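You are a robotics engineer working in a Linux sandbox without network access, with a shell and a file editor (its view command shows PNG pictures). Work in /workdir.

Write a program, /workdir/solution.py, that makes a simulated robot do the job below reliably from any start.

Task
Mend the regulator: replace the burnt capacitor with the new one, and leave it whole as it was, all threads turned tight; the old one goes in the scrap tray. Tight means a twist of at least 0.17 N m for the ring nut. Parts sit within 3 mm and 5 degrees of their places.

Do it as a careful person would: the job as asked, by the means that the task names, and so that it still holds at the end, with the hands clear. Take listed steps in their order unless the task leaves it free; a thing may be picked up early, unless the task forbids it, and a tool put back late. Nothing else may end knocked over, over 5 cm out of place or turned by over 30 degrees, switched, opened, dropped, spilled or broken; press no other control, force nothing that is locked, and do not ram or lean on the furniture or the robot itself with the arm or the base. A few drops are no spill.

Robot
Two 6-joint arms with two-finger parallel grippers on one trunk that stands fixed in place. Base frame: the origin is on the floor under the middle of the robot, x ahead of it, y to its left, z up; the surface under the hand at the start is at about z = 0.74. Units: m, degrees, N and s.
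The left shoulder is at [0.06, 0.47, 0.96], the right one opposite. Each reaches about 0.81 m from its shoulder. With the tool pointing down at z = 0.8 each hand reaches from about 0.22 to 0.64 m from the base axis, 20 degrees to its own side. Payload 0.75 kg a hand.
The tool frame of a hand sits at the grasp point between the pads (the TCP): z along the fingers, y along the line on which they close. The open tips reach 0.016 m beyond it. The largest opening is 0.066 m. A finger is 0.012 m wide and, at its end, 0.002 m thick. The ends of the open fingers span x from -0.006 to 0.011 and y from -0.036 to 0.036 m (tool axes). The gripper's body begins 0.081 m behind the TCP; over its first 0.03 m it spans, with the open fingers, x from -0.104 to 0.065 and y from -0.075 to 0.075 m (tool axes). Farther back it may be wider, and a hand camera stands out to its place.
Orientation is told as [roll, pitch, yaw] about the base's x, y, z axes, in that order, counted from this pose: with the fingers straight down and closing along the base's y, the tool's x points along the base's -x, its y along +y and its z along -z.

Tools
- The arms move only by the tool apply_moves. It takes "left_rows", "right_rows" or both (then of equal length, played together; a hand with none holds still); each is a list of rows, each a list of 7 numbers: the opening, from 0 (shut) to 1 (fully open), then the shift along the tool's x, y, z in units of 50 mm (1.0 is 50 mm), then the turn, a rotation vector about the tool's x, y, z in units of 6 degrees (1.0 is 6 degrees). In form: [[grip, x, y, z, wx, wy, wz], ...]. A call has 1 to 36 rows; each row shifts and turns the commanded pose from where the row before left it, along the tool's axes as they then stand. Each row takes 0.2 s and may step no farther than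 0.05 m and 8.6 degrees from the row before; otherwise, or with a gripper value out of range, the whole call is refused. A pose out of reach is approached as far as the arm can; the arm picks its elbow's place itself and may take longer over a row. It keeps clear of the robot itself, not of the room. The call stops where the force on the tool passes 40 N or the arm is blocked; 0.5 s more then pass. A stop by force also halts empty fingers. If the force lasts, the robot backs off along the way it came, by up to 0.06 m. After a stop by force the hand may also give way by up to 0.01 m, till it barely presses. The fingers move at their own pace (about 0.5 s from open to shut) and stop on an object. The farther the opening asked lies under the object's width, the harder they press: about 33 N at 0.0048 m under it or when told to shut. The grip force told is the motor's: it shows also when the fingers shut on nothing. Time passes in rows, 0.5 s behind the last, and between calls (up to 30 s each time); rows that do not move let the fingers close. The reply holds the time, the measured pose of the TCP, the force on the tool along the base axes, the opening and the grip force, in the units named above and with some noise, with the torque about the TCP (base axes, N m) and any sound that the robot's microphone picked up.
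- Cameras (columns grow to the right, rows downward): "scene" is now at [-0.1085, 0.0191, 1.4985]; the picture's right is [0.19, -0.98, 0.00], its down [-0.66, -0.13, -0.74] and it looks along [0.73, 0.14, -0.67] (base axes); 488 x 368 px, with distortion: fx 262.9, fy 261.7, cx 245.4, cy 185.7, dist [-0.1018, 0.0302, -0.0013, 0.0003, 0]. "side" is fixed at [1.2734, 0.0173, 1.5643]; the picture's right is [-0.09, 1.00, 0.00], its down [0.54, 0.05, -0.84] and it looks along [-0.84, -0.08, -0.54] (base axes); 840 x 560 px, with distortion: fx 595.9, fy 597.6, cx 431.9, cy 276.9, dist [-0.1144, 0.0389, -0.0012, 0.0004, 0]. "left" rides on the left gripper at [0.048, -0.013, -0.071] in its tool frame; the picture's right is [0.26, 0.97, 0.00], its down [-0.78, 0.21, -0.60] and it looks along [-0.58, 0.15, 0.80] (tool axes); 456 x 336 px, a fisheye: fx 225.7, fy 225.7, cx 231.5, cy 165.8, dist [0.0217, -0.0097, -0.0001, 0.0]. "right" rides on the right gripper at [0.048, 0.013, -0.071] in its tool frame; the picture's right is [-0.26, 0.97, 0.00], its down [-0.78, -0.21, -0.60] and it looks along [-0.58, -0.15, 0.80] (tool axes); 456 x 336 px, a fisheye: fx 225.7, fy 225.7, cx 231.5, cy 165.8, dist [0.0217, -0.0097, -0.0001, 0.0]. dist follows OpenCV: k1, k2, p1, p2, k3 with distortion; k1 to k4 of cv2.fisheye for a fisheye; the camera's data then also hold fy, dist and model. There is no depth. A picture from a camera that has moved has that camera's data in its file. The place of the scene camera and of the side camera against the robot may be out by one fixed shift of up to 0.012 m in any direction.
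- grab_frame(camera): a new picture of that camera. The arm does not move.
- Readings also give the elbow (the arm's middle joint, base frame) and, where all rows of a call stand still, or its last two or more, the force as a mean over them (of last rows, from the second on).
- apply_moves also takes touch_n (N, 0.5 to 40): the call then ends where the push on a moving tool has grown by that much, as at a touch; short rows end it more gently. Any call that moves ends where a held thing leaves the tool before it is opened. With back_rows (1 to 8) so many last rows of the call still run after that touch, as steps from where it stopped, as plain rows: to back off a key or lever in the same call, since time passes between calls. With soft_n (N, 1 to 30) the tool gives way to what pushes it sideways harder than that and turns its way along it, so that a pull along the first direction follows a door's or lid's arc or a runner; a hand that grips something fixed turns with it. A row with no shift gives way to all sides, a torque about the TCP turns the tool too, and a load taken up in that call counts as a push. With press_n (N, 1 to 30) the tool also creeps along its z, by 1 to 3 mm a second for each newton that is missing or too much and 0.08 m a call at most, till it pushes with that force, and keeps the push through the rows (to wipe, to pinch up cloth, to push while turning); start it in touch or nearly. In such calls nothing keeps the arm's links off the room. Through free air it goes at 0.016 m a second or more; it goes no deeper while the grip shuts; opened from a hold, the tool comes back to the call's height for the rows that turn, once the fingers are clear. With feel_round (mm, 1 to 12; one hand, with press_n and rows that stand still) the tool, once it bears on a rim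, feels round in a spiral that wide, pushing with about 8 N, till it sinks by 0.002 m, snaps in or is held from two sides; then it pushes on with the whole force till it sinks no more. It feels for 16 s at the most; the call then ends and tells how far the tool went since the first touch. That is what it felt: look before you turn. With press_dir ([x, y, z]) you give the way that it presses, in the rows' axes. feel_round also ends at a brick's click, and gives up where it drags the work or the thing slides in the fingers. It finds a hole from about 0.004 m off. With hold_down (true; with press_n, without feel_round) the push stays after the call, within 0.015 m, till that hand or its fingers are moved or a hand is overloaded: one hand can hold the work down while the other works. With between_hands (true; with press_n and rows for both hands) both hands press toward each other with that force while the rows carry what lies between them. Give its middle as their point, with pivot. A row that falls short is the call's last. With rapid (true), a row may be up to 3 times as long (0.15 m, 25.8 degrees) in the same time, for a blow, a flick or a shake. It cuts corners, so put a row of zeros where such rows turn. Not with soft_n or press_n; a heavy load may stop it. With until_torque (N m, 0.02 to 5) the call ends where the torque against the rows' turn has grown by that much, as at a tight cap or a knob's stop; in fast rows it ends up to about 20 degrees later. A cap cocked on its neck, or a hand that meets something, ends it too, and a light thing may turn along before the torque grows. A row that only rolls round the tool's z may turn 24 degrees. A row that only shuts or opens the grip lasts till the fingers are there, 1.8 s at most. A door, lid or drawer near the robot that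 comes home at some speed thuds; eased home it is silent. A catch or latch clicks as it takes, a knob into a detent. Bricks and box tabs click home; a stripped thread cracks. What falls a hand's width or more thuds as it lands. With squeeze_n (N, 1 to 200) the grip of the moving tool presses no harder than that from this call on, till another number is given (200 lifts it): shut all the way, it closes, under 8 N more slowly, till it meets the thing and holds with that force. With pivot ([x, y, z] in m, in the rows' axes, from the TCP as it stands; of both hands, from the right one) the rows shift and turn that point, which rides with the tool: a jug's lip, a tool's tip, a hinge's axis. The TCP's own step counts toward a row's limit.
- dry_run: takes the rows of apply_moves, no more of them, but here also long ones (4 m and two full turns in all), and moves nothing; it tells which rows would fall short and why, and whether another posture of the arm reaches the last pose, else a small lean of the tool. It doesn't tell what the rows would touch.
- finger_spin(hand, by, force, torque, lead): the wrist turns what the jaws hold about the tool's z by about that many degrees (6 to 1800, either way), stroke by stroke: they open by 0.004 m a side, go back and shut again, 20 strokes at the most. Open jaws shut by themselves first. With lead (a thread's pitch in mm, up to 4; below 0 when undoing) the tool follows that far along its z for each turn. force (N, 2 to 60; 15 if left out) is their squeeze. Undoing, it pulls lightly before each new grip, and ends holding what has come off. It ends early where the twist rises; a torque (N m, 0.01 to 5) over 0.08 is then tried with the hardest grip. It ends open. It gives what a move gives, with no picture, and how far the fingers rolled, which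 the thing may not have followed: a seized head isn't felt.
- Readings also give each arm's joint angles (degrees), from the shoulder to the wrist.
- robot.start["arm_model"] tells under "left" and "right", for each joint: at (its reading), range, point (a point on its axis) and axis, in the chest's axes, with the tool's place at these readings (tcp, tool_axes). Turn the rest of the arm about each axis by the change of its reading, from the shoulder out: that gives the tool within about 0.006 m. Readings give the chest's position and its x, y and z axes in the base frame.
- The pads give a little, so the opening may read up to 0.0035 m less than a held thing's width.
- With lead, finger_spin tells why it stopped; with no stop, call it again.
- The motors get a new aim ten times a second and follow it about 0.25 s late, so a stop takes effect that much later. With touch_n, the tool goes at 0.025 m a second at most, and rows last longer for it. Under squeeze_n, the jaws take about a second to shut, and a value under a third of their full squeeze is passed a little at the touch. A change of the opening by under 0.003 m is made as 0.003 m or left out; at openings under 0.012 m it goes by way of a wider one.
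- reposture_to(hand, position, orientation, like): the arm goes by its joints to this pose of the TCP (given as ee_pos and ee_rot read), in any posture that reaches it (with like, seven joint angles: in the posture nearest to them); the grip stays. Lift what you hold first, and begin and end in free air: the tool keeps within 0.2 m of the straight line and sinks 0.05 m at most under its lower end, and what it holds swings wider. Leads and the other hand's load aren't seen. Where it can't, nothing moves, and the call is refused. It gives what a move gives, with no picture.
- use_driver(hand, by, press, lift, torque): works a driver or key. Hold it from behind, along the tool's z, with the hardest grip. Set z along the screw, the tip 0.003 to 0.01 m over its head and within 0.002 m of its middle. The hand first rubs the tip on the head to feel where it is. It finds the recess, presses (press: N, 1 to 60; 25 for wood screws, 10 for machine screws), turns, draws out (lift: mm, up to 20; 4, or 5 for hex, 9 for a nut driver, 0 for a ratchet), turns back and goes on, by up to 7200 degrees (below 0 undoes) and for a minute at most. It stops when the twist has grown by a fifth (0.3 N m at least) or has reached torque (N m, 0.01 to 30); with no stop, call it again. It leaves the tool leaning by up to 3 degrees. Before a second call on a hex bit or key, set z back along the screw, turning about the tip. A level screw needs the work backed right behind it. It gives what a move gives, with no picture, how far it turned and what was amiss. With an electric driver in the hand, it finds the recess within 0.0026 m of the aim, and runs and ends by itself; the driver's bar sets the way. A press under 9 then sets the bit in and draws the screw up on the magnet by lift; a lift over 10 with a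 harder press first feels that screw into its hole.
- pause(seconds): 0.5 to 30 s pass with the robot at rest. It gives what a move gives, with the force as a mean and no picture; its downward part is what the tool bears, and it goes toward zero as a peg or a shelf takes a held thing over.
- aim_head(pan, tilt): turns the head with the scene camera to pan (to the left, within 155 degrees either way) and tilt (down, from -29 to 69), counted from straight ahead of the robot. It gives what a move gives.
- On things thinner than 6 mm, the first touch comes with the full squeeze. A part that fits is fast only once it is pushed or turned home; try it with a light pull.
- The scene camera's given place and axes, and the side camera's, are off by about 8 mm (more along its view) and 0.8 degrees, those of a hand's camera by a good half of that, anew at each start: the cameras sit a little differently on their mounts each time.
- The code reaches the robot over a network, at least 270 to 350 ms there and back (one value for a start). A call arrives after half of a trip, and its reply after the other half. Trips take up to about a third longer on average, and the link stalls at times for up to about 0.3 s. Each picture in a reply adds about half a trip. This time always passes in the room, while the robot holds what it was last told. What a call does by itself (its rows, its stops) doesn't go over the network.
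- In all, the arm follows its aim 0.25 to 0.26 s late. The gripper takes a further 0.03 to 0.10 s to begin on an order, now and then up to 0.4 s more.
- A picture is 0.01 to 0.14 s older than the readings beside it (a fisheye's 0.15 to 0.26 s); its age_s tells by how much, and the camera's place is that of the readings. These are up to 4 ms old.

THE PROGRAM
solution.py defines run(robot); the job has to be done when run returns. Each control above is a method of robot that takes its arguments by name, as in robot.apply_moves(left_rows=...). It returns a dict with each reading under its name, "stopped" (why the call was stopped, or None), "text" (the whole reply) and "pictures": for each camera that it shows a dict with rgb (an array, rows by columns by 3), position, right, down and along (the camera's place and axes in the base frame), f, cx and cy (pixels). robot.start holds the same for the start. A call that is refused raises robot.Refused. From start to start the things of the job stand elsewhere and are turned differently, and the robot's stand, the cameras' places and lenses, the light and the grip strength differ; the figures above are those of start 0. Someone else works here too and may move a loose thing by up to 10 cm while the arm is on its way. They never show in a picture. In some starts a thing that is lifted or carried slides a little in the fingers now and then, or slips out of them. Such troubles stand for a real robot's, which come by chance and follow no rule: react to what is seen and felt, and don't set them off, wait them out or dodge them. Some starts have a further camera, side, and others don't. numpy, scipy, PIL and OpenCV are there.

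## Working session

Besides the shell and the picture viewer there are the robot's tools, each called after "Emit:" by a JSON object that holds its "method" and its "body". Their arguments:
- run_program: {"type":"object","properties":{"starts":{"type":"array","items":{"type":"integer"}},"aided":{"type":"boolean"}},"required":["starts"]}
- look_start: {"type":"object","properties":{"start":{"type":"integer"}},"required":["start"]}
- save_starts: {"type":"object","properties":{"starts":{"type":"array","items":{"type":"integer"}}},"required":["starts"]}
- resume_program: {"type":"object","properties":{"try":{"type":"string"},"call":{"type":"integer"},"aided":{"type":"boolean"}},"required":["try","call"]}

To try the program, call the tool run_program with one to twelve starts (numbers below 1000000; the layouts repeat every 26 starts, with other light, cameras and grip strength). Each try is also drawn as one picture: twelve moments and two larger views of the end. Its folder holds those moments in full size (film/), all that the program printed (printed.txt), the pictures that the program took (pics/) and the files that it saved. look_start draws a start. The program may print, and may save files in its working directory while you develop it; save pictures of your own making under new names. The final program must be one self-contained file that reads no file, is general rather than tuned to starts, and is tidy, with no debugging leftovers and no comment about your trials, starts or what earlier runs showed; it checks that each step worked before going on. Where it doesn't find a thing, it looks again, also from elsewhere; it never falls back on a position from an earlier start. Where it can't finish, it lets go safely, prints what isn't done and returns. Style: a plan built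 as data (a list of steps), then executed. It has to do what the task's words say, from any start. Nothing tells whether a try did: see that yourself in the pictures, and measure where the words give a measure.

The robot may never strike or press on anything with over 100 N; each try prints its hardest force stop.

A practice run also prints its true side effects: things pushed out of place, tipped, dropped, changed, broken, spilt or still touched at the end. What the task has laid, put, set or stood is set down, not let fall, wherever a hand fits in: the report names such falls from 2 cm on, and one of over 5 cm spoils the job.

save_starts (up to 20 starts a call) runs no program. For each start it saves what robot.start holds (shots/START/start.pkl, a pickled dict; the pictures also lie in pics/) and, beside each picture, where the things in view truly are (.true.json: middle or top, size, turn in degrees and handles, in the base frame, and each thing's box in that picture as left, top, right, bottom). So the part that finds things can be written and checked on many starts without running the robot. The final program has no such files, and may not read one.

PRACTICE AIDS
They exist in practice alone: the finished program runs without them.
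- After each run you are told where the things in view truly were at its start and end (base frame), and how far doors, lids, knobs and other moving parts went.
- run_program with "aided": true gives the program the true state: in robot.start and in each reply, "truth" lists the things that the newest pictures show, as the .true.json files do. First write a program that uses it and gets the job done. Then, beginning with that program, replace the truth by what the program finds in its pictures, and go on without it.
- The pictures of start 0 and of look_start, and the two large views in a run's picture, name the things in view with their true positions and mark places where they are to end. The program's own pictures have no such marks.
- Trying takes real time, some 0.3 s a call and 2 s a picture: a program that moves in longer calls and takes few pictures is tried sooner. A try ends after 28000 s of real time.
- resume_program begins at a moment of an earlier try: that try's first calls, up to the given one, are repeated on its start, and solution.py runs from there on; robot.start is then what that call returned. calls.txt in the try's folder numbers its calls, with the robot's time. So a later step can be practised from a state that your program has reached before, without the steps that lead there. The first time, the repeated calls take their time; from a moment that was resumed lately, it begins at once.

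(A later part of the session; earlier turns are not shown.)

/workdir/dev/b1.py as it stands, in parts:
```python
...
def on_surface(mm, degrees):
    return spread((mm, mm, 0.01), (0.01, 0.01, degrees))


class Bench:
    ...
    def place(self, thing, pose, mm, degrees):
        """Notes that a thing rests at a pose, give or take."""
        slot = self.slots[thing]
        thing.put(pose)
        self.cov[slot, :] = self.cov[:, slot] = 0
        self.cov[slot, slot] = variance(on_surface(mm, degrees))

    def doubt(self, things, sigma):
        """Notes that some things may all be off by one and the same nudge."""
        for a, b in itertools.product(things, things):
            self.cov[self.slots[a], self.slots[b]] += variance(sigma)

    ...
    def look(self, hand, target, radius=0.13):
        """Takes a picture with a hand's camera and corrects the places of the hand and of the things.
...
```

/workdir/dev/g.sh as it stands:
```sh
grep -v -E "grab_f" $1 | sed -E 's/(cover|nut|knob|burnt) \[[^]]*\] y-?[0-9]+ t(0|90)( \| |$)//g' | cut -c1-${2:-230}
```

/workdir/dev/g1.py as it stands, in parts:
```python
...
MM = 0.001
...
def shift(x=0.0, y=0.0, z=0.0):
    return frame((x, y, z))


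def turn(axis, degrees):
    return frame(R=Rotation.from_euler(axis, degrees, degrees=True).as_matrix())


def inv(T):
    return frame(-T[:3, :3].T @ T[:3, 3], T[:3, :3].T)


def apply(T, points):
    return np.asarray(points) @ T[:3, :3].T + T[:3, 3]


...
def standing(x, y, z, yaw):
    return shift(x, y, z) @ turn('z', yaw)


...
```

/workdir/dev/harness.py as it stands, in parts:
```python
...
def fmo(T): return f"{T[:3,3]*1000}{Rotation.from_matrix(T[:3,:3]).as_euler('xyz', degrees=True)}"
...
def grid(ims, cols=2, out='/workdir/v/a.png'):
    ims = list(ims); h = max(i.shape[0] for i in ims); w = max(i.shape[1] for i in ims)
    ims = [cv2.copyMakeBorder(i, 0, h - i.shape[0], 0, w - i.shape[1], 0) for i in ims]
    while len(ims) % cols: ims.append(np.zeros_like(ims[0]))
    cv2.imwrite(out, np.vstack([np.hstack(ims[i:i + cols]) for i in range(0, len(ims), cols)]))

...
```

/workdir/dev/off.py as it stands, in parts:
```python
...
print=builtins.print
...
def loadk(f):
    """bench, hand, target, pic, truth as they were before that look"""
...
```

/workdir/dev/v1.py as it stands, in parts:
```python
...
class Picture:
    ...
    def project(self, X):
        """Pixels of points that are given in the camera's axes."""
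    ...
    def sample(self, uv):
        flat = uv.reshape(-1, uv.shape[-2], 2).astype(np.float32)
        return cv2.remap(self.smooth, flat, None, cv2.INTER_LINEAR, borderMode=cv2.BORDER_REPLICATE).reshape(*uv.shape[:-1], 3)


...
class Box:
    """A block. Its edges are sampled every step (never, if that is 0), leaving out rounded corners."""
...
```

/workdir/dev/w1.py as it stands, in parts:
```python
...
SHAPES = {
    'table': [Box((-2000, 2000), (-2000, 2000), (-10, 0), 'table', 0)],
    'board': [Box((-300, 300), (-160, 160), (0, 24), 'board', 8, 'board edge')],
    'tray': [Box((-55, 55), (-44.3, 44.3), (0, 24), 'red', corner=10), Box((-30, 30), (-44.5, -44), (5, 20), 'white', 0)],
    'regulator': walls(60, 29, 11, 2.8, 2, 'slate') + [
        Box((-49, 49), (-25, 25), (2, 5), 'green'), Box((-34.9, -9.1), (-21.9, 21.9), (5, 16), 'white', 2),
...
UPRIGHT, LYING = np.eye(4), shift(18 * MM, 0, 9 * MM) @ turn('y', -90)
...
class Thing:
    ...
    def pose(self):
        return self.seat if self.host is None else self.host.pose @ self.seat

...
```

View /workdir/v/a.png

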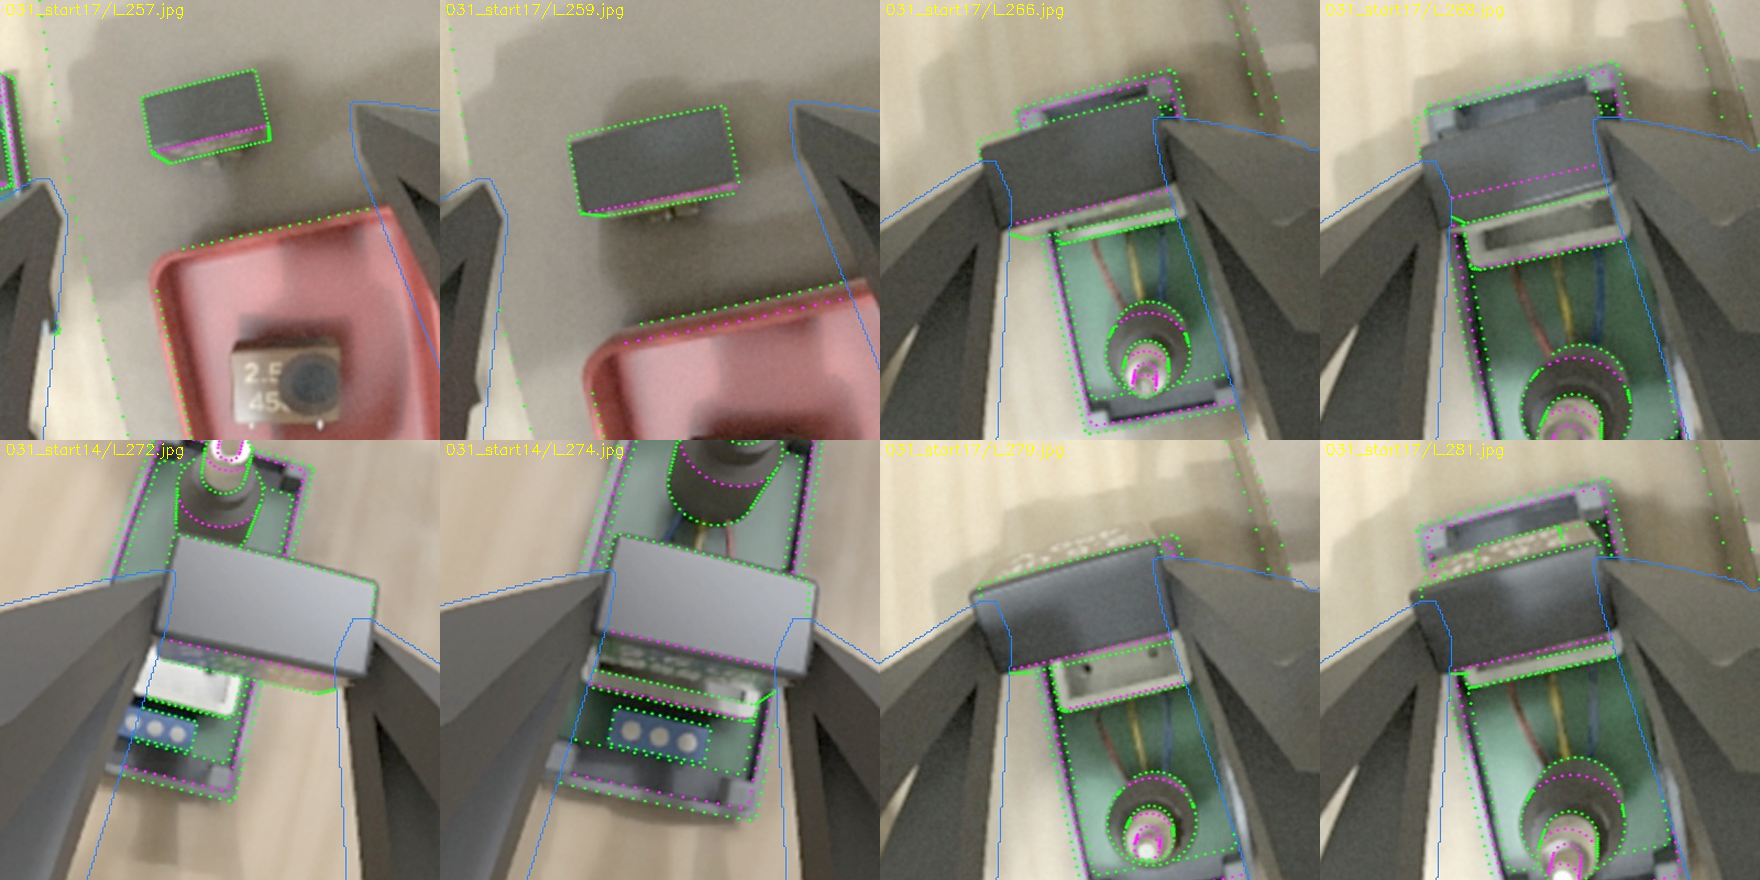

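```bash
cd /workdir; for s in 13 18 21; do echo == $s; sh dev/g.sh runs/031_start$s/dbg.txt 230 | grep -B22 "did not stay" | cut -c1-200; done
```

```text
== 13
     look right regulator True {'board': 0.41, 'tray': 0.86, 'regul': 0.67, 'knob': 0.6} eps [-0.   0.3  0.1 -0.   0.1 -0.1] rel [ 0.2 -0.3  0.  -0.1  0.  -0.3] err [-2.3 -6.5 -1.1]
#438 apply_ t=840.0 R4 [318.5 -58.2 801.5][-0.2  0.2 42.9] F[ -6.5 -10.2   2.3] T[ 27  -6 -13] w36.6 g0   
#439 apply_ t=841.2 R1 [318.8 -58.2 801.5][-0.4  0.1 43.1] F[-2.7 -6.1  1.8] T[26 19 -7] w23.7 g33   
#440 apply_ t=844.8 R8 [318.7 -58.5 801. ][ -0.1  -0.3 -98.1] F[-0.7 -3.8  4.2] T[-20  33  11] w23.7 g33 until_torque=0.08  
#441 apply_ t=845.8 R1 [318.9 -58.3 801.2][ -0.   -0.3 -98.5] F[ 2.3  2.7 -0.4] T[-16  35   5] w23.7 g34   
#442 apply_ t=847.0 R1 [319.3 -58.1 802.3][ -0.   -0.3 -98.9] F[-4.2 -6.5 -2.3] T[ 32 -10  -3] w36.9 g0   
#443 apply_ t=849.5 R8 [320.  -57.6 802.4][-0.2 -0.1 41.8] F[ 2.7  2.2 -0.9] T[-9 -3  2] w36.9 g0   
#444 apply_ t=851.0 R4 [319.2 -57.5 801.6][ 0.  -0.  43.1] F[ 1.1  1.  -0.5] T[ 15 -22   5] w36.9 g0   
#445 apply_ t=852.2 R1 [319.4 -57.6 801.4][ 0.  -0.1 43.1] F[4.6 7.9 2.4] T[-39  17   2] w23.7 g33   
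#446 apply_ t=856.0 R8 [319.  -58.3 800.8][  0.   -0.  -98.1] F[2.6 3.7 0.5] T[-21 -18   7] w23.7 g33 until_torque=0.08  
#447 apply_ t=857.0 R1 [319.  -58.3 800.8][  0.1  -0.1 -98.7] F[2.5 4.6 0.9] T[-28  14  -1] w23.7 g33   
#448 apply_ t=858.2 R1 [319.  -58.4 800.8][  0.1  -0.1 -98.7] F[ 2.4  4.4 -1.5] T[-4  7 -3] w36.6 g0   
#449 apply_ t=860.6 R8 [319.5 -58.7 801.3][-0.1  0.  41.8] F[ 0.1  1.2 -0.7] T[-18  16  -3] w36.6 g0   
#450 apply_ t=862.2 R4 [319.1 -57.4 800.7][ 0.2 -0.  42.8] F[-5.5 -8.9  2.3] T[ 4 -7  0] w36.6 g0   
#451 apply_ t=863.6 R1 [319.8 -57.6 800.2][ 0.  -0.  43.1] F[-3.3 -5.7  2.6] T[-16 -23   4] w23.4 g33   
#452 apply_ t=865.8 R8 [321.  -58.4 800. ][  0.1   0.1 -42.3] F[-2.  -2.4 -1. ] T[  7 -16  -8] w23.4 g33 until_torque=0.08 STOP stopped in row 7 (right hand): the torque grew by the amount asked; the 
#453 apply_ t=866.8 R1 [320.9 -58.4 800. ][  0.2  -0.1 -41.9] F[1.7 2.  2.6] T[-10  31 -14] w23.4 g33   
#454 apply_ t=868.0 R1 [319.5 -58.6 799.7][ -0.2  -0.2 -41.6] F[-3.1 -4.5  0.1] T[ 27 -12  -6] w37.5 g0   
#455 apply_ t=869.8 R5 [319.2 -57.7 799.5][-0.1 -0.1 43.6] F[3.6 4.3 0.9] T[-13  21  -7] w37.5 g0   
     T: cover seat[-1  0  0] y0 t0 | new c seat[ 0  0 -1] y0 t0 | nut seat[-1  0  0] y112 t0 | regul [316 -24 740] y-74 t0
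     search regulator [313.5 -29.7 740. ][  0.   0. -75.] 0.7  39.1s
     look right regulator True {'board': 0.46, 'tray': 0.9, 'regul': 0.69, 'knob': 0.55} eps [ 0.1  0.1  0.1 -0.1  0.  -0. ] rel [ -1.   -2.8   0.1   0.1  -0.1 -11.9] err [-2.2 -6.1 -1.1]
!!!! refit nut: the regulator did not stay in place
== 18
#393 apply_ t=761.9 R1 [318.5 -55.7 804.3][  0.2  -0.1 -99.3] F[-3.6 -5.4 -2.8] T[ 30 -15   3] w23.4 g33   
#394 apply_ t=763.2 R1 [318.1 -55.2 804.6][ -0.    0.  -99.3] F[ 3.3  4.3 -0.7] T[-37  10   5] w37.2 g0   
#395 apply_ t=765.7 R8 [318.4 -55.6 804.9][-0.2  0.  41.6] F[-2.2 -4.1 -2.5] T[ 10 -13   4] w37.2 g0   
     T: cover seat[0 0 0] y0 t0 | new c seat[ 0  0 -1] y0 t0 | nut seat[0 0 4] y-32 t0 | regul [318 -28 740] y-87 t0
     look right regulator True {'board': 0.6, 'regul': 0.7, 'knob': 0.6} eps [-0.   0.3  0.2 -0.1  0.1  0.1] rel [ 0.9 -1.1 -0.2  0.1 -0.  -0.8] err [-0.9  1.8 -0.2]
#397 apply_ t=768.2 R4 [318.4 -56.3 801.4][-0.2  0.1 43. ] F[ -6.1 -10.9   2.6] T[ 18 -12  -1] w37.2 g0   
#398 apply_ t=769.8 R4 [319.7 -56.3 801.9][ 0.   0.1 43.2] F[ 1.2  3.9 -4.9] T[-13  -1   6] w37.2 g0   
#399 apply_ t=771.4 R4 [320.8 -53.6 806.3][ 0.2 -0.1 42.9] F[-1.8 -1.8 -7.4] T[ 27 -25   6] w37.2 g0   
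#400 apply_ t=772.6 R1 [320.9 -53.4 806.5][ 0.2 -0.1 42.8] F[ 1.2  3.2 -1. ] T[-17 -18   4] w23.4 g33   
#401 apply_ t=775.1 R8 [323.8 -56.3 806.4][ -0.1  -0.  -99.1] F[5.4 6.7 0.8] T[-31   1  -3] w23.4 g34 until_torque=0.08  
#402 apply_ t=776.1 R1 [324.1 -56.2 806.5][  0.    0.  -99.2] F[-0.5 -2.8 -3. ] T[  8 -27   5] w23.4 g32   
#403 apply_ t=777.4 R1 [323.5 -54.9 807.1][  0.1   0.1 -99.8] F[-0.2 -0.1 -5.5] T[-3 14 -6] w37.2 g0   
#404 apply_ t=779.8 R8 [323.6 -51.8 810.5][ 0.3 -0.4 42.1] F[ 4.4  6.9 -3.1] T[-21  16  -1] w37.2 g0   
#405 apply_ t=781.4 R4 [319.5 -55.2 803.4][ 0.  -0.2 42.9] F[2.6 4.8 1.7] T[-26  22  -8] w37.2 g0   
#406 apply_ t=782.7 R1 [319.8 -56.2 803.2][-0.1 -0.1 43.2] F[ 0.1 -1.6  2.3] T[ 29 -16   0] w22.2 g33   
#407 apply_ t=785.4 R8 [313.6 -50.  803.2][  0.6   0.2 -35.7] F[2.2 3.8 0.3] T[-33  20  -2] w0.0 g24 until_torque=0.08 STOP stopped in row 5 (right hand): the held thing left the tool; the commanded p
#408 apply_ t=786.4 R1 [313.6 -50.  803.2][  0.6   0.2 -35.7] F[-0.1 -1.4 -0.3] T[ 4 -3 -7] w0.0 g23   
#409 apply_ t=787.7 R1 [313.6 -49.9 803.3][  0.6   0.2 -35.3] F[0.2 0.6 0.2] T[-10   9  -1] w36.9 g0   
#410 apply_ t=789.4 R4 [313.5 -50.7 803.2][ 0.3 -0.4 43.1] F[-1.6 -4.1  0.3] T[ 10 -14   3] w37.2 g0   
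     T: cover seat[0 1 0] y0 t0 | new c seat[ 1  1 -1] y0 t0 | nut seat[0 0 3] y129 t0 | regul [329 -23 740] y-77 t0
     search regulator [328.  -21.8 740. ][  0.    0.  -77.6] 0.76  31.0s
     look right regulator True {'board': 0.63, 'tray': 0.37, 'regul': 0.76, 'knob': 0.61} eps [ 0.3  0.4 -0.2 -0.2 -0.   0.1] rel [  0.6 -15.5  -0.5   0.1  -0.1  -9.6] err [-0.7  1.1 -0.6]
!!!! refit nut: the regulator did not stay in place
== 21
#414 apply_ t=820.5 R4 [315.2 -52.7 802.5][ 0.2 -0.1 39.5] F[ 3.6  7.1 -6. ] T[-25  26  -2] w37.4 g0   
#415 apply_ t=822.2 R4 [315.5 -53.5 802.4][-0.2 -0.1 39.5] F[ 4.4  6.  -3.4] T[ 24 -16  -3] w37.4 g0   
#416 apply_ t=823.5 R1 [315.1 -53.3 802.5][-0.1 -0.1 39.5] F[ 4.8  7.7 -0.5] T[-29  -1   1] w23.7 g33   
#417 apply_ t=826.0 R8 [314.5 -54.9 802.2][   0.1   -0.4 -102.3] F[ 1.8  1.  -0.2] T[ 25 -22  -2] w23.7 g33 until_torque=0.08  
#418 apply_ t=827.1 R1 [314.4 -54.9 802.2][   0.1   -0.4 -102.6] F[0.1 0.2 0.7] T[-19  14   1] w23.7 g33   
#419 apply_ t=828.2 R1 [314.8 -54.5 802.3][   0.2   -0.2 -102.7] F[ 2.   4.1 -2.8] T[-24  21  -3] w36.6 g0   
#420 apply_ t=830.7 R8 [315.2 -53.5 802.7][-0.2 -0.2 38.7] F[ 1.1  3.6 -3.3] T[ 9 -3 -4] w36.6 g0   
#421 apply_ t=832.4 R4 [313.6 -53.8 800.5][-0.   0.2 39.4] F[-5.2 -7.3  1.7] T[ 24 -25   3] w36.6 g0   
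#422 apply_ t=833.7 R1 [313.9 -53.9 800.4][-0.   0.2 39.4] F[-3.2 -5.1  2.7] T[ 17 -12  -3] w23.3 g33   
#423 apply_ t=837.4 R8 [314.  -53.  799.8][  -0.    -0.  -102.3] F[ 0.  -0.2  1.3] T[ 1 10 -2] w23.3 g33 until_torque=0.08  
#424 apply_ t=838.4 R1 [313.9 -53.1 799.8][  -0.    -0.  -102.3] F[-5.1 -8.3 -1.8] T[ 43 -19   1] w23.3 g33   
#425 apply_ t=839.6 R1 [314.1 -53.5 799.8][  -0.3   -0.  -102.4] F[-0.1  0.4  0.4] T[-11  -5   5] w37.4 g0   
#426 apply_ t=842.1 R8 [314.6 -53.6 799.8][ 0.   0.1 38.6] F[-0.8 -1.2 -0.1] T[ 21 -10  -4] w37.4 g0   
#427 apply_ t=843.9 R4 [314.3 -54.5 799.8][-0.   0.3 39.6] F[-0.3 -1.  -3.2] T[ 28 -18   1] w37.4 g0   
#428 apply_ t=845.5 R1 [314.7 -54.4 800. ][-0.1  0.1 39.8] F[5.8 8.6 0.2] T[-44   2   4] w23.3 g33   
#429 apply_ t=847.8 R8 [315.2 -55.7 799.7][ -0.1  -0.  -46.3] F[-0.1  1.1  2. ] T[-46  16  -7] w23.3 g33 until_torque=0.08 STOP stopped in row 7 (right hand): the torque grew by the amount asked; the 
#430 apply_ t=848.8 R1 [315.1 -55.8 799.8][ -0.2  -0.  -46.1] F[-2.7 -3.6 -0.4] T[ 32 -23  -4] w23.3 g33   
#431 apply_ t=850.1 R1 [315.1 -54.4 800. ][  0.1   0.1 -45.7] F[ 5.5  8.6 -1.5] T[-24  20  -4] w37.4 g0   
#432 apply_ t=852.1 R5 [314.7 -54.7 800.3][-0.   0.1 39.9] F[ 4.   5.3 -2.3] T[-29  16   1] w37.4 g0   
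     T: cover seat[0 1 0] y0 t0 | new c seat[ 1  0 -1] y0 t0 | nut seat[0 0 0] y110 t0 | regul [313 -28 740] y-81 t0
     search regulator [309.2 -25.9 740. ][  0.    0.  -80.6] 0.69  40.4s
     look right regulator True {'board': 0.46, 'tray': 0.62, 'regul': 0.69, 'knob': 0.6} eps [-0.1  0.8  0.1 -0.   0.  -0. ] rel [ -2.3  -0.8   0.3  -0.    0.  -10.1] err [-3.3  1.5  0.4]
!!!! refit nut: the regulator did not stay in place
```

```bash
cd /workdir; for d in runs/030_start{0,3,6,8} runs/031_start{9,12,16,19}; do echo == $d; awk '/===== refit \(.new/,/===== refit \(.cover/' $d/dbg.txt | grep -B4 "snap" | cut -c1-150;  awk '/===== refit \(.new/,/===== refit \(.cover/' $d/dbg.txt | grep " grip "; done
```

```text
== runs/030_start0
#271 apply_ t=547.6 L4 [324.3   7.7 788. ][-0.1 34.6 84. ] F[-6.1  6.3  4.3] T[  2 -32  10] w34.7 g33   
#272 apply_ t=549.2 L4 [324.8   8.1 787.7][ 0.1 34.3 84.5] F[ 2.3 -1.9 -4.5] T[  9  24 -28] w34.7 g33   
#273 apply_ t=552.0 L10 [326.9   7.2 781.5][-0.9 34.5 83.8] F[-7.3  9.7 10.8] T[ -8 -26  25] w34.7 g33   
#274 apply_ t=554.5 L8 [326.5   7.4 780.9][-0.6 34.8 84.2] F[ 3.8 -3.  11.3] T[  2  12 -32] w34.7 g33   
#275 apply_ t=557.5 L11 [325.3   8.8 776.7][-0.  34.5 84.6] F[ 4.7 -5.6 15.3] T[ -9   1 -26] w34.7 g33   ['heard: snap']
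     grip new capacitor 0.54 moved [-0.2  0.  -0.3  0.1  0.4 -0. ] seat [-9.5  0.  33. ]
     grip new capacitor 0.65 moved [ 0.   0.  -0.   0.1  0.1 -0. ] seat [-9.5  0.  33. ]
== runs/030_start3
#276 apply_ t=545.1 R4 [319.7 -19.4 790.3][  0.1  34.6 -86.8] F[-3.1 -1.1 -6.8] T[ 11 -20 -21] w34.8 g33   
#277 apply_ t=546.8 R4 [319.6 -19.5 790.2][  0.2  34.7 -86.9] F[ 5.1  7.  -3.5] T[-14  15  19] w34.8 g33   
#278 apply_ t=549.7 R10 [320.4 -19.5 782.3][  0.4  35.  -87. ] F[ 0.1 -0.9  7.7] T[ 9 30 18] w34.8 g33   
#279 apply_ t=552.4 R9 [320.5 -19.2 780.1][  0.   34.7 -87.2] F[-2.3 -1.9 13.6] T[ 23 -21 -17] w34.8 g33   
#280 apply_ t=555.0 R8 [319.8 -20.3 778.2][ -0.1  34.4 -87.3] F[ 2.9  5.9 15.3] T[27  6  7] w34.8 g32   ['heard: snap']
     grip new capacitor 0.46 moved [ 1.8  0.   2.4  0.1 -1.7 -0. ] seat [-6.3  0.  36.1]
     grip new capacitor 0.33 moved [-1.7 -0.  -0.7  0.   2.  -0. ] seat [-8.   0.  35.4]
== runs/030_start6
#251 apply_ t=486.5 L6 [318.    1.7 790.4][-0.2 36.8 81.6] F[-7.6  9.4  3.3] T[ -1 -27  23] w34.7 g32   
#252 apply_ t=488.1 L4 [318.1   2.1 789.7][ 0.  36.9 81.9] F[-2.3  2.6  3.7] T[0 0 3] w34.7 g32   
#253 apply_ t=491.0 L10 [319.6   1.8 784. ][-0.  36.7 82.6] F[-5.7  6.8  9.6] T[-21 -20  22] w34.7 g33   
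#254 apply_ t=493.7 L9 [319.1   2.  781.7][-0.1 36.9 82.2] F[ 2.2 -4.3 13.3] T[-11 -27   6] w34.7 g33   
#255 apply_ t=496.5 L10 [318.4   2.8 779.8][-0.2 36.5 82. ] F[ 3.8 -3.2 17. ] T[-22  -4 -19] w34.7 g33   ['heard: snap']
     grip new capacitor 0.42 moved [-1.1 -0.  -0.4  0.1 -2.  -0. ] seat [-9.3 -0.  33.7]
     grip new capacitor 0.41 moved [-0.1 -0.1  1.1  0.   0.5 -0. ] seat [-9.4 -0.1 34.9]
== runs/030_start8
#278 apply_ t=562.9 L4 [331.7  16.3 788.2][-0.3 41.6 81.8] F[ 9.1 -8.7 -8.5] T[ -4  18 -32] w35.0 g33   
#279 apply_ t=564.5 L4 [331.   16.1 789. ][-0.  41.6 82.2] F[ 1.4 -1.3 -5.4] T[ 13 -31  18] w35.0 g33   
#280 apply_ t=567.3 L10 [332.   14.5 780.5][ 0.3 41.7 82.3] F[-4.   5.1  8.4] T[  0 -19  22] w35.0 g33   
#281 apply_ t=569.7 L8 [331.6  14.6 779. ][-0.2 41.7 82. ] F[ 2.9 -2.5  9.5] T[-16  22 -31] w35.0 g33   
#282 apply_ t=572.1 L8 [330.7  15.9 775.8][ 0.  41.4 82.1] F[-1.7 -0.1 17.3] T[-31 -22  23] w35.0 g33   ['heard: snap']
     grip new capacitor 0.48 moved [ 1.5  0.   0.2 -0.   0.7  0. ] seat [-12.5   0.   33.5]
     grip new capacitor 0.44 moved [ 0.3  0.  -0.7  0.  -0.   0. ] seat [-12.2   0.1  32.8]
== runs/031_start9
#275 apply_ t=556.2 R4 [312.  -23.  789.5][ -0.2  34.2 -90.7] F[ 0.8  1.4 -2. ] T[-8 18 24] w34.9 g33   
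#276 apply_ t=557.9 R4 [313.5 -22.3 790.5][  0.4  34.4 -90.2] F[ 5.3  7.3 -7.8] T[-8 17 19] w34.9 g33   
#277 apply_ t=560.6 R9 [313.8 -22.4 782.1][  0.1  34.7 -90.9] F[-2.4 -3.9  7. ] T[ 10  -8 -12] w34.9 g33   
#278 apply_ t=563.0 R8 [313.3 -22.4 779.6][ -0.1  34.5 -90.8] F[-0.5  0.2 13.6] T[  8 -26 -12] w34.9 g33   
#279 apply_ t=566.1 R11 [311.9 -24.9 777.7][  0.   33.8 -90.4] F[-1.1 -1.4 15.2] T[ 34 -21 -18] w34.9 g33   ['heard: snap']
     grip new capacitor 0.53 moved [-0.3  0.   0.1  0.2  0.5 -0. ] seat [-8.7  0.  34.8]
     grip new capacitor 0.53 moved [-0.2 -0.1  0.1  0.  -0.  -0. ] seat [-8.9 -0.  35. ]
== runs/031_start12
#264 apply_ t=548.6 L4 [324.6  15.4 787.9][ 0.1 34.4 87. ] F[-4.2  6.1  5. ] T[  5 -12   8] w34.9 g32   
#265 apply_ t=550.3 L4 [324.5  14.4 788.5][-0.  34.6 86.7] F[-3.4  4.5  2.2] T[  0  14 -10] w34.9 g33   
#266 apply_ t=553.2 L10 [326.7  12.6 781.6][-0.7 35.2 86.9] F[0.2 0.7 5.9] T[  5  19 -24] w34.9 g32   
#267 apply_ t=555.9 L9 [325.4  13.9 779.5][ 0.1 34.9 87.4] F[ 2.2 -1.2 11.1] T[-26  15   2] w34.9 g33   
#268 apply_ t=558.1 L7 [324.6  15.  777.2][ 0.  34.5 87.1] F[ 3.3 -3.2 18.5] T[-37  24  -4] w34.9 g32   ['heard: snap']
     grip new capacitor 0.53 moved [-0.1  0.1  0.2  0.   0.7  0. ] seat [-8.6  0.1 34.1]
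     grip new capacitor 0.37 moved [-0.1  0.1 -0.2  0.  -0.4  0. ] seat [-8.7  0.2 33.8]
== runs/031_start16
#274 apply_ t=534.4 R4 [315.1 -21.  786.7][ -0.2  35.6 -88.8] F[ 8.7 10.6 -7.2] T[-4 21 30] w34.8 g33   
#275 apply_ t=536.0 R4 [315.9 -21.4 788.1][  0.   35.3 -88.7] F[ 0.2  1.3 -7.7] T[ 6 -6 -9] w34.8 g33   
#276 apply_ t=538.8 R10 [316.5 -18.5 781.1][  0.5  35.7 -88.6] F[-3.4 -5.   7.9] T[ 20  -7 -11] w34.8 g33   
#277 apply_ t=541.3 R8 [315.5 -20.  779.4][  0.   35.5 -89.1] F[ 4.5  4.8 12.8] T[19  5 17] w34.8 g32   
#278 apply_ t=543.9 R9 [315.3 -20.9 777. ][ -0.2  35.4 -89.2] F[-2.2 -3.1 22.7] T[30  6 12] w34.8 g33   ['heard: snap']
     grip new capacitor 0.71 moved [-0.1  0.   1.   0.1 -0.7 -0. ] seat [-8.6  0.  34.2]
     grip new capacitor 0.63 moved [ 0.2  0.1 -1.  -0.   0.7  0. ] seat [-8.5  0.1 33.2]
== runs/031_start19
#265 apply_ t=527.2 R4 [315.7 -18.9 790.2][  0.1  36.  -89.4] F[ 1.6  3.5 -8.4] T[  5 -14 -21] w34.8 g33   
#266 apply_ t=528.8 R4 [314.2 -18.4 790.1][ -0.2  35.9 -89.6] F[ 4.7  4.7 -5.5] T[ -4 -13   1] w34.8 g33   
#267 apply_ t=531.5 R9 [313.4 -18.3 782.4][  0.   35.9 -89.4] F[-0.2 -2.   6.4] T[20 14 -2] w34.8 g33   
#268 apply_ t=534.1 R9 [314.  -18.7 779.9][ -0.2  36.2 -89.8] F[ 0.2  0.7 11.5] T[37 27  7] w34.8 g33   
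#269 apply_ t=536.8 R9 [313.8 -19.8 777.7][ -0.4  35.9 -89.6] F[ 2.3  5.4 17.1] T[24 -9  4] w34.8 g33   ['heard: snap']
     grip new capacitor 0.74 moved [-0.1  0.   0.5  0.1 -0.4 -0. ] seat [-9.   0.  35.1]
     grip new capacitor 0.67 moved [-0.2 -0.   0.3  0.  -0.2 -0. ] seat [-9.3 -0.  35.4]
```

```bash
cd /workdir/dev; cat > t36.py <<'E'
exec(open('/workdir/dev/off.py').read())
SHAPES['new capacitor']=[Box((-9, 9), (-18, 18), (6, 31), 'gloss', 1.5)]
lettering=lambda *a:0
F=shift(z=37*MM)@turn('x',180)
ims=[];acc=[]
for f,flip in [('028_start2/k_216',0),('028_start2/k_220',0),('028_start2/k_222',0),('031_start5/k_242',1),('031_start5/k_244',1),('031_start15/k_248',1),('031_start15/k_250',1)]:
    f='../runs/'+f+'.pkl'; b,hand,target,pic,tp=loadk(f)
    if '028' in f: b.place(target,standing(.4665,.100,.764,-105)@LYING,3,3); target.rest=LYING
    b.doubt([target],on_surface(2,2)); ok=b.look(hand,target,0); cam=hand.pose@hand.mount; pose=target.pose@(F if flip else np.eye(4))
    g=np.mgrid[36:1:-0.2,-22:22:0.2]; P=np.stack([9+0*g[0],g[1],g[0]],-1)*MM
    if apply(inv(pose),cam[:3,3])[0]<0: P[...,:2]*=-1
    im=pic.sample(pic.project(apply(inv(cam)@pose,P))); ims.append(im[...,::-1].astype(np.uint8)); acc.append(im.mean(-1)); print(f,ok,fmo(pose))
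ref=acc[2][40:140,35:185].astype(np.float32); al=[]
for a in acc:
    r=cv2.matchTemplate(a.astype(np.float32),ref,cv2.TM_CCOEFF_NORMED); v,u=np.unravel_index(r.argmax(),r.shape); print(r.max(),u,v); c=a[v:v+100,u:u+150]; al.append((c-np.percentile(c,10))/(np.percentile(c,98)-np.percentile(c,10)))
m=np.mean(al,0); ims.append(np.dstack([np.clip(m*255,0,255).astype(np.uint8)]*3)); grid(ims,4)
s=cv2.resize(m,(30,20),interpolation=cv2.INTER_AREA)
for r in s: print(''.join('#' if x>.47 else ' ' for x in r).join("''"))
E
python t36.py
```

```text
../runs/028_start2/k_216.pkl True [463.   87.1 773. ][176.2 -90.   79.6]
../runs/028_start2/k_220.pkl True [462.9  87.1 773. ][176.5 -90.   79. ]
../runs/028_start2/k_222.pkl True [462.7  86.1 773. ][172.3 -90.   82.9]
../runs/031_start5/k_242.pkl True [476.6 118.6 773. ][-10.3 -90.  157.9]
../runs/031_start5/k_244.pkl True [476.5 119.  773. ][-23.3 -90.  171. ]
../runs/031_start15/k_248.pkl True [485.6  56.3 773. ][  6.8 -90.  -94.5]
../runs/031_start15/k_250.pkl True [486.1  56.4 773. ][  21.5  -90.  -109.2]
0.96399873 34 44
0.9711255 35 44
1.0 35 40
0.30847168 19 51
0.35196352 17 51
0.30506307 17 49
0.3223929 15 49
'     ######  #####   ##  #### '
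'      #####  #####   ## ####  '
'      ####   #####   ######## '
'     ####  #### ##   ##### ## '
'     #############    #### #  '
'      ####### ###     ###     '
'                              '
'                              '
'                              '
'         ##  ###  ###         '
'         ## ###  #####   ##  #'
'        ### ###  ## ##   ##  #'
'       #### ####### ##    ####'
'       #####   #### ##    ####'
'        ##############    ### '
'             ###  ###      ## '
'                              '
'                              '
'                              '
'                              '
```

View /workdir/v/a.png

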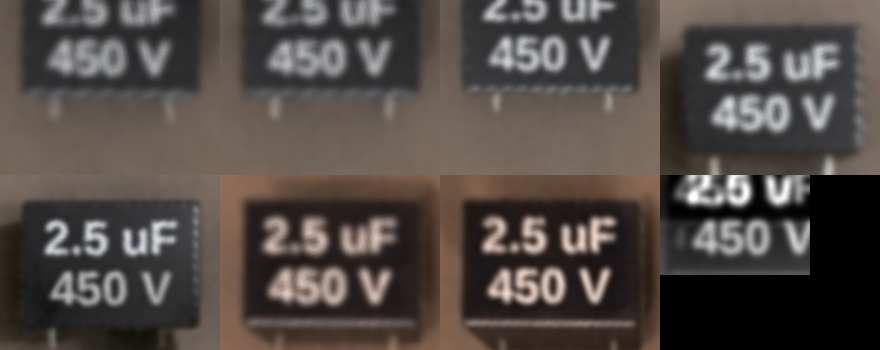

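```bash
cd /workdir/dev; sed -i 's/standing(.4665,.100,.764,-105)@LYING/standing(.4618,.1182-.0,.764,-105)@shift(0.0,0,0)@LYING/; s/ref=acc\[2\]\[40:140,35:185\]/ref=acc[4][37:137,35:185]/' t36.py; python t36.py
```

```text
../runs/028_start2/k_216.pkl True [455.5 101.8 773. ][-162.4  -90.    57.8]
../runs/028_start2/k_220.pkl True [455.6 101.9 773. ][-132.7  -90.    27.7]
../runs/028_start2/k_222.pkl False [457.1 100.8 773. ][-105.  -90.    0.]
../runs/031_start5/k_242.pkl True [476.6 118.6 773. ][-10.3 -90.  157.9]
../runs/031_start5/k_244.pkl True [476.5 119.  773. ][-23.3 -90.  171. ]
../runs/031_start15/k_248.pkl True [485.6  56.3 773. ][  6.8 -90.  -94.5]
../runs/031_start15/k_250.pkl True [486.1  56.4 773. ][  21.5  -90.  -109.2]
0.25855556 48 42
0.27426663 48 42
0.43220463 70 40
0.93436164 37 37
1.0 35 37
0.9143094 34 35
0.94890153 33 34
'                              '
'                              '
'   ###    ####          ####  '
'    ##    ####    #     ###   '
'     #    ####    #########   '
'    ##    #####   ##########  '
'   ##     #####   #########   '
'  ####    #####   #######     '
'   ##      ###     ###        '
'                              '
'                              '
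'                              '
'      #  ###  ####    ##  #   '
'     ### ##  ######   ## ##   '
'     ##  ##########   #####   '
'    ###  ##########   #####   '
'   #####   ########   ####    '
'     ##############    ###    '
'               ##       #     '
'                              '<sys>:0: UserWarning: Gimbal lock detected. Setting third angle to zero since it is not possible to uniquely determine all angles.
```

View /workdir/v/a.png

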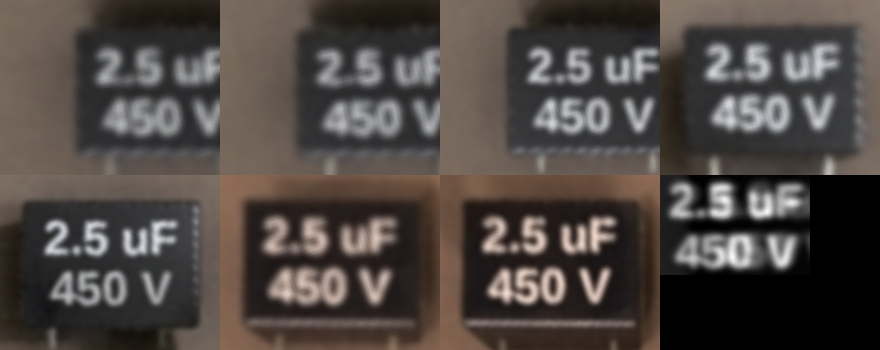

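```bash
cd /workdir; sed -i 's/^for a in acc:/for a in acc[3:]:/' dev/t36.py; (cd dev; python t36.py 2>/dev/null | tail -20); for d in runs/030_start{0,3,6,8} runs/031_start{9,12,16,19}; do echo == $d; awk '/===== refit \(.knob/,/===== replace/' $d/dbg.txt | grep -B4 "snap" | cut -c1-150;  awk '/===== refit \(.knob/,/===== replace/' $d/dbg.txt | grep " grip "; done
```

```text
'                              '
'                              '
'  ####    ####         #####  '
'   ####   ###     #  # ###    '
'    ###   ####    #  #####    '
'   ###    #####   ## #######  '
'  ###       ###   ########    '
'  #### ## ####    #######     '
'   ###     ###     ###        '
'                              '
'                              '
'                              '
'     ##  ###  ####   ##   #   '
'     #######  ####   ##  ##   '
'    ######## ##  #    ## ##   '
'   ##### ######  #    ####    '
'   ######  #######     ###    '
'    ######### ####     ###    '
'         ###   ##       #     '
'                              '
== runs/030_start0
#492 apply_ t=957.7 R4 [320.7 -62.2 823.1][ -0.3  13.5 -93. ] F[2.7 4.1 1.8] T[-28  14  14] w29.0 g34   
#493 apply_ t=959.4 R4 [322.2 -61.6 824.7][ -0.3  13.6 -93. ] F[-5.1 -7.  -0.6] T[ 22 -23  -9] w29.0 g33   
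#494 apply_ t=962.0 R9 [319.5 -63.4 810.8][ -0.5  12.8 -92.3] F[-5.8 -7.4  3.5] T[ 23 -26   0] w29.0 g33   
#495 apply_ t=964.6 R9 [321.5 -60.9 810. ][ -0.3  13.8 -92.9] F[ 0.2 -0.4 13.9] T[ 16 -13   2] w29.0 g33   
#496 apply_ t=967.1 R8 [321.4 -61.2 809.3][ -0.1  13.5 -92.6] F[ 3.7  4.8 14.8] T[ 5 -3  6] w29.0 g33   ['heard: snap']
     grip knob 0.63 moved [ 0.5 -0.1 -0.8 -0.1  0.6 -0. ] seat [ 2.7 -0.1 18.7]
     grip knob 0.58 moved [ 0.2 -0.1  0.   0.   0.6 -0. ] seat [ 2.9 -0.2 18.7]
== runs/030_start3
#496 apply_ t=983.8 R4 [320.6 -67.7 824.5][  0.   12.6 -88.9] F[ 0.1  0.  -1.4] T[ 19 -12  -2] w28.9 g33   
#497 apply_ t=985.5 R4 [320.7 -66.5 824.7][  0.4  12.6 -89.2] F[-0.3 -1.5  2. ] T[-28  18   7] w28.9 g33   
#498 apply_ t=988.2 R9 [320.3 -65.7 817.1][  0.4  12.8 -88.9] F[-1.5 -3.  10.3] T[-15  18   1] w28.9 g33   
#499 apply_ t=991.2 R10 [319.2 -67.6 811.3][  0.1  12.6 -89.1] F[-2.1 -1.6  9.6] T[ 16 -13   1] w28.9 g33   
#500 apply_ t=994.1 R10 [319.8 -67.1 810.2][ -0.1  12.6 -89.1] F[ 0.7  1.4 21.3] T[-11  15   8] w28.9 g34   ['heard: snap']
     grip knob 0.73 moved [ 0.5 -0.1 -1.1 -0.   1.3 -0. ] seat [ 2.  -0.1 18.1]
     grip knob 0.76 moved [ 0.4 -0.  -0.2  0.   1.1 -0. ] seat [ 2.4 -0.1 17.8]
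== runs/030_start6
#447 apply_ t=840.5 R7 [298.3 -64.8 823.9][   0.1   13.  -105.1] F[-5.1 -8.6  2.8] T[-24  18   1] w29.0 g33   
#448 apply_ t=843.1 R9 [298.9 -64.2 816.7][   0.5   13.  -104.7] F[0.6 0.  8.6] T[-24   8   7] w29.0 g33   
#449 apply_ t=846.0 R10 [299.4 -64.8 810.2][   0.    13.  -105.2] F[ 2.4  3.9 14. ] T[-21  16   8] w29.0 g33   
#450 apply_ t=848.0 R6 [299.3 -65.  810. ][   0.1   13.  -105. ] F[-1.5 -3.4 15.5] T[31 -9 -5] w29.0 g33   
#451 apply_ t=850.7 R9 [299.2 -65.3 809.1][   0.    12.6 -104.9] F[ 7.8 10.2 20.4] T[-9 20  3] w29.0 g33   ['heard: snap']
     grip knob 0.81 moved [ 1.6 -0.1 -0.6 -0.   1.5 -0. ] seat [ 2.1 -0.1 18.2]
     grip knob 0.7 moved [ 0.3 -0.  -0.2  0.   0.7 -0. ] seat [ 2.5 -0.1 18. ]
== runs/030_start8
#498 apply_ t=949.0 R4 [325.4 -45.3 824.5][  0.3  13.7 -98. ] F[-5.2 -7.5  1.6] T[ 28 -21  -2] w28.8 g33   
#499 apply_ t=950.6 R4 [324.3 -47.6 821.3][ -0.1  13.2 -98.4] F[-2.9 -5.5  2. ] T[ 37 -13  -6] w28.8 g33   
#500 apply_ t=952.2 R4 [324.4 -46.3 821.5][ -0.1  13.6 -98.3] F[ 5.3  9.2 -5.5] T[-31  19   0] w28.8 g33   
#501 apply_ t=954.8 R9 [324.6 -46.  811.2][ -0.   13.4 -98.3] F[ 1.1 -0.3  5.6] T[-14  15   3] w28.8 g33   
#502 apply_ t=957.0 R7 [325.  -45.4 809.9][  0.1  13.9 -98.2] F[ 2.2  1.7 17.9] T[-10  25   3] w28.8 g33   ['heard: snap']
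     grip knob 0.79 moved [ 0.9 -0.1 -1.2 -0.1  0.7 -0. ] seat [ 1.2 -0.1 17.7]
     grip knob 0.78 moved [ 0.5  0.  -0.5  0.   0.6 -0. ] seat [ 1.7 -0.1 17.2]
== runs/031_start9
#479 apply_ t=933.4 R4 [312.3 -66.  823.5][  0.3  13.6 -90.4] F[-0.4  0.  -3. ] T[  5 -13  -1] w28.8 g33   
#480 apply_ t=935.0 R4 [312.6 -66.8 823.8][ -0.4  13.8 -91. ] F[-0.6 -0.3 -3.4] T[ 22 -30  -2] w28.8 g33   
#481 apply_ t=937.7 R9 [312.3 -68.7 811. ][ -0.2  13.5 -90.8] F[-4.4 -5.2  4.5] T[ 38 -29  -1] w28.8 g33   
#482 apply_ t=940.4 R9 [313.9 -66.7 810.6][  0.1  14.  -90.9] F[ 0.4  0.3 13.3] T[19  4 -5] w28.8 g33   
#483 apply_ t=943.0 R9 [313.5 -67.4 809.5][ -0.1  13.8 -91. ] F[-2.6 -3.  14.8] T[ 45 -40  -9] w28.8 g33   ['heard: snap']
     grip knob 0.71 moved [ 0.6 -0.1 -0.8 -0.   0.7 -0. ] seat [ 1.5 -0.1 18.1]
     grip knob 0.7 moved [ 0.2 -0.  -0.1  0.   0.5 -0. ] seat [ 1.7 -0.2 17.9]
== runs/031_start12
#467 apply_ t=980.2 R5 [307.6 -52.6 822.4][   0.    13.4 -100.5] F[ 0.3 -0.1  3.8] T[13 -2 -6] w28.8 g33   
#468 apply_ t=981.9 R4 [306.7 -52.1 822.5][  -0.2   13.6 -100.4] F[ 3.2  5.8 -6. ] T[-13  -5   5] w28.8 g33   
#469 apply_ t=984.5 R9 [307.9 -52.8 811.9][  -0.2   13.4 -100.3] F[1.4 2.4 7.1] T[-32  14   8] w28.8 g33   
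#470 apply_ t=986.8 R7 [308.2 -52.3 811.3][   0.1   13.4 -100.4] F[-1.  -2.2 14.6] T[-17  12   7] w28.8 g33   
#471 apply_ t=989.3 R8 [308.3 -52.  810.6][   0.2   13.8 -100.3] F[-1.7 -4.4 14.7] T[ 47 -25   1] w28.8 g33   ['heard: snap']
     grip knob 0.88 moved [ 1.1 -0.1 -1.2 -0.   1.2 -0. ] seat [ 0.4 -0.1 18.1]
     grip knob 0.84 moved [ 0.3 -0.  -0.2 -0.   0.7 -0. ] seat [ 0.7 -0.1 17.9]
== runs/031_start16
#489 apply_ t=946.0 R4 [305.2 -62.  824.9][  0.2  13.  -96.7] F[ 7.4 11.7 -6.1] T[-7 -2  9] w28.8 g33   
#490 apply_ t=947.6 R4 [304.8 -62.3 823.4][ -0.1  12.9 -96.7] F[-6.3 -8.5  2. ] T[-13   1   9] w28.8 g34   
#491 apply_ t=949.2 R4 [305.5 -61.2 823.7][ -0.   13.1 -96.7] F[-6.1 -9.3  2.3] T[ 3 -6  2] w28.8 g33   
#492 apply_ t=951.9 R9 [303.4 -65.  812. ][ -0.4  12.4 -96.9] F[-2.6 -4.2  1.8] T[ 29 -19 -11] w28.8 g33   
#493 apply_ t=954.7 R10 [306.2 -62.2 809.8][  0.1  13.  -96.7] F[ 1.5  1.7 19.6] T[-23  14  15] w28.8 g33   ['heard: snap']
     grip knob 0.81 moved [ 0.6 -0.1 -0.9 -0.   1.6 -0. ] seat [ 1.6 -0.1 18.2]
     grip knob 0.79 moved [ 0.2 -0.  -0.1  0.   0.6 -0. ] seat [ 1.8 -0.1 18.1]
== runs/031_start19
#478 apply_ t=944.1 R4 [315.8 -64.2 824.2][ -0.1  13.9 -89. ] F[ 5.2  8.5 -3.6] T[-20  15   5] w28.9 g33   
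#479 apply_ t=945.8 R4 [316.2 -63.9 824.5][ -0.2  14.1 -89.7] F[ 7.5  8.8 -4.1] T[-12  23   1] w28.9 g33   
#480 apply_ t=947.6 R4 [316.5 -65.4 824.8][ -0.1  13.7 -89.6] F[ 3.4  4.9 -6.9] T[22 -9 -9] w28.9 g33   
#481 apply_ t=950.3 R9 [315.2 -66.6 812.4][ -0.8  13.4 -89.8] F[-5.2 -7.   6.5] T[ 25 -17  -2] w28.9 g32   
#482 apply_ t=952.7 R8 [316.4 -65.3 811.1][ -0.   14.2 -89.6] F[ 0.2  0.  13.5] T[ 21 -10   4] w28.9 g34   ['heard: snap']
     grip knob 0.8 moved [ 0.3 -0.1 -0.8 -0.   0.9 -0. ] seat [ 1.7 -0.1 18.7]
     grip knob 0.85 moved [ 0.2  0.  -0.2  0.   0.5 -0. ] seat [ 1.9 -0.1 18.5]
```

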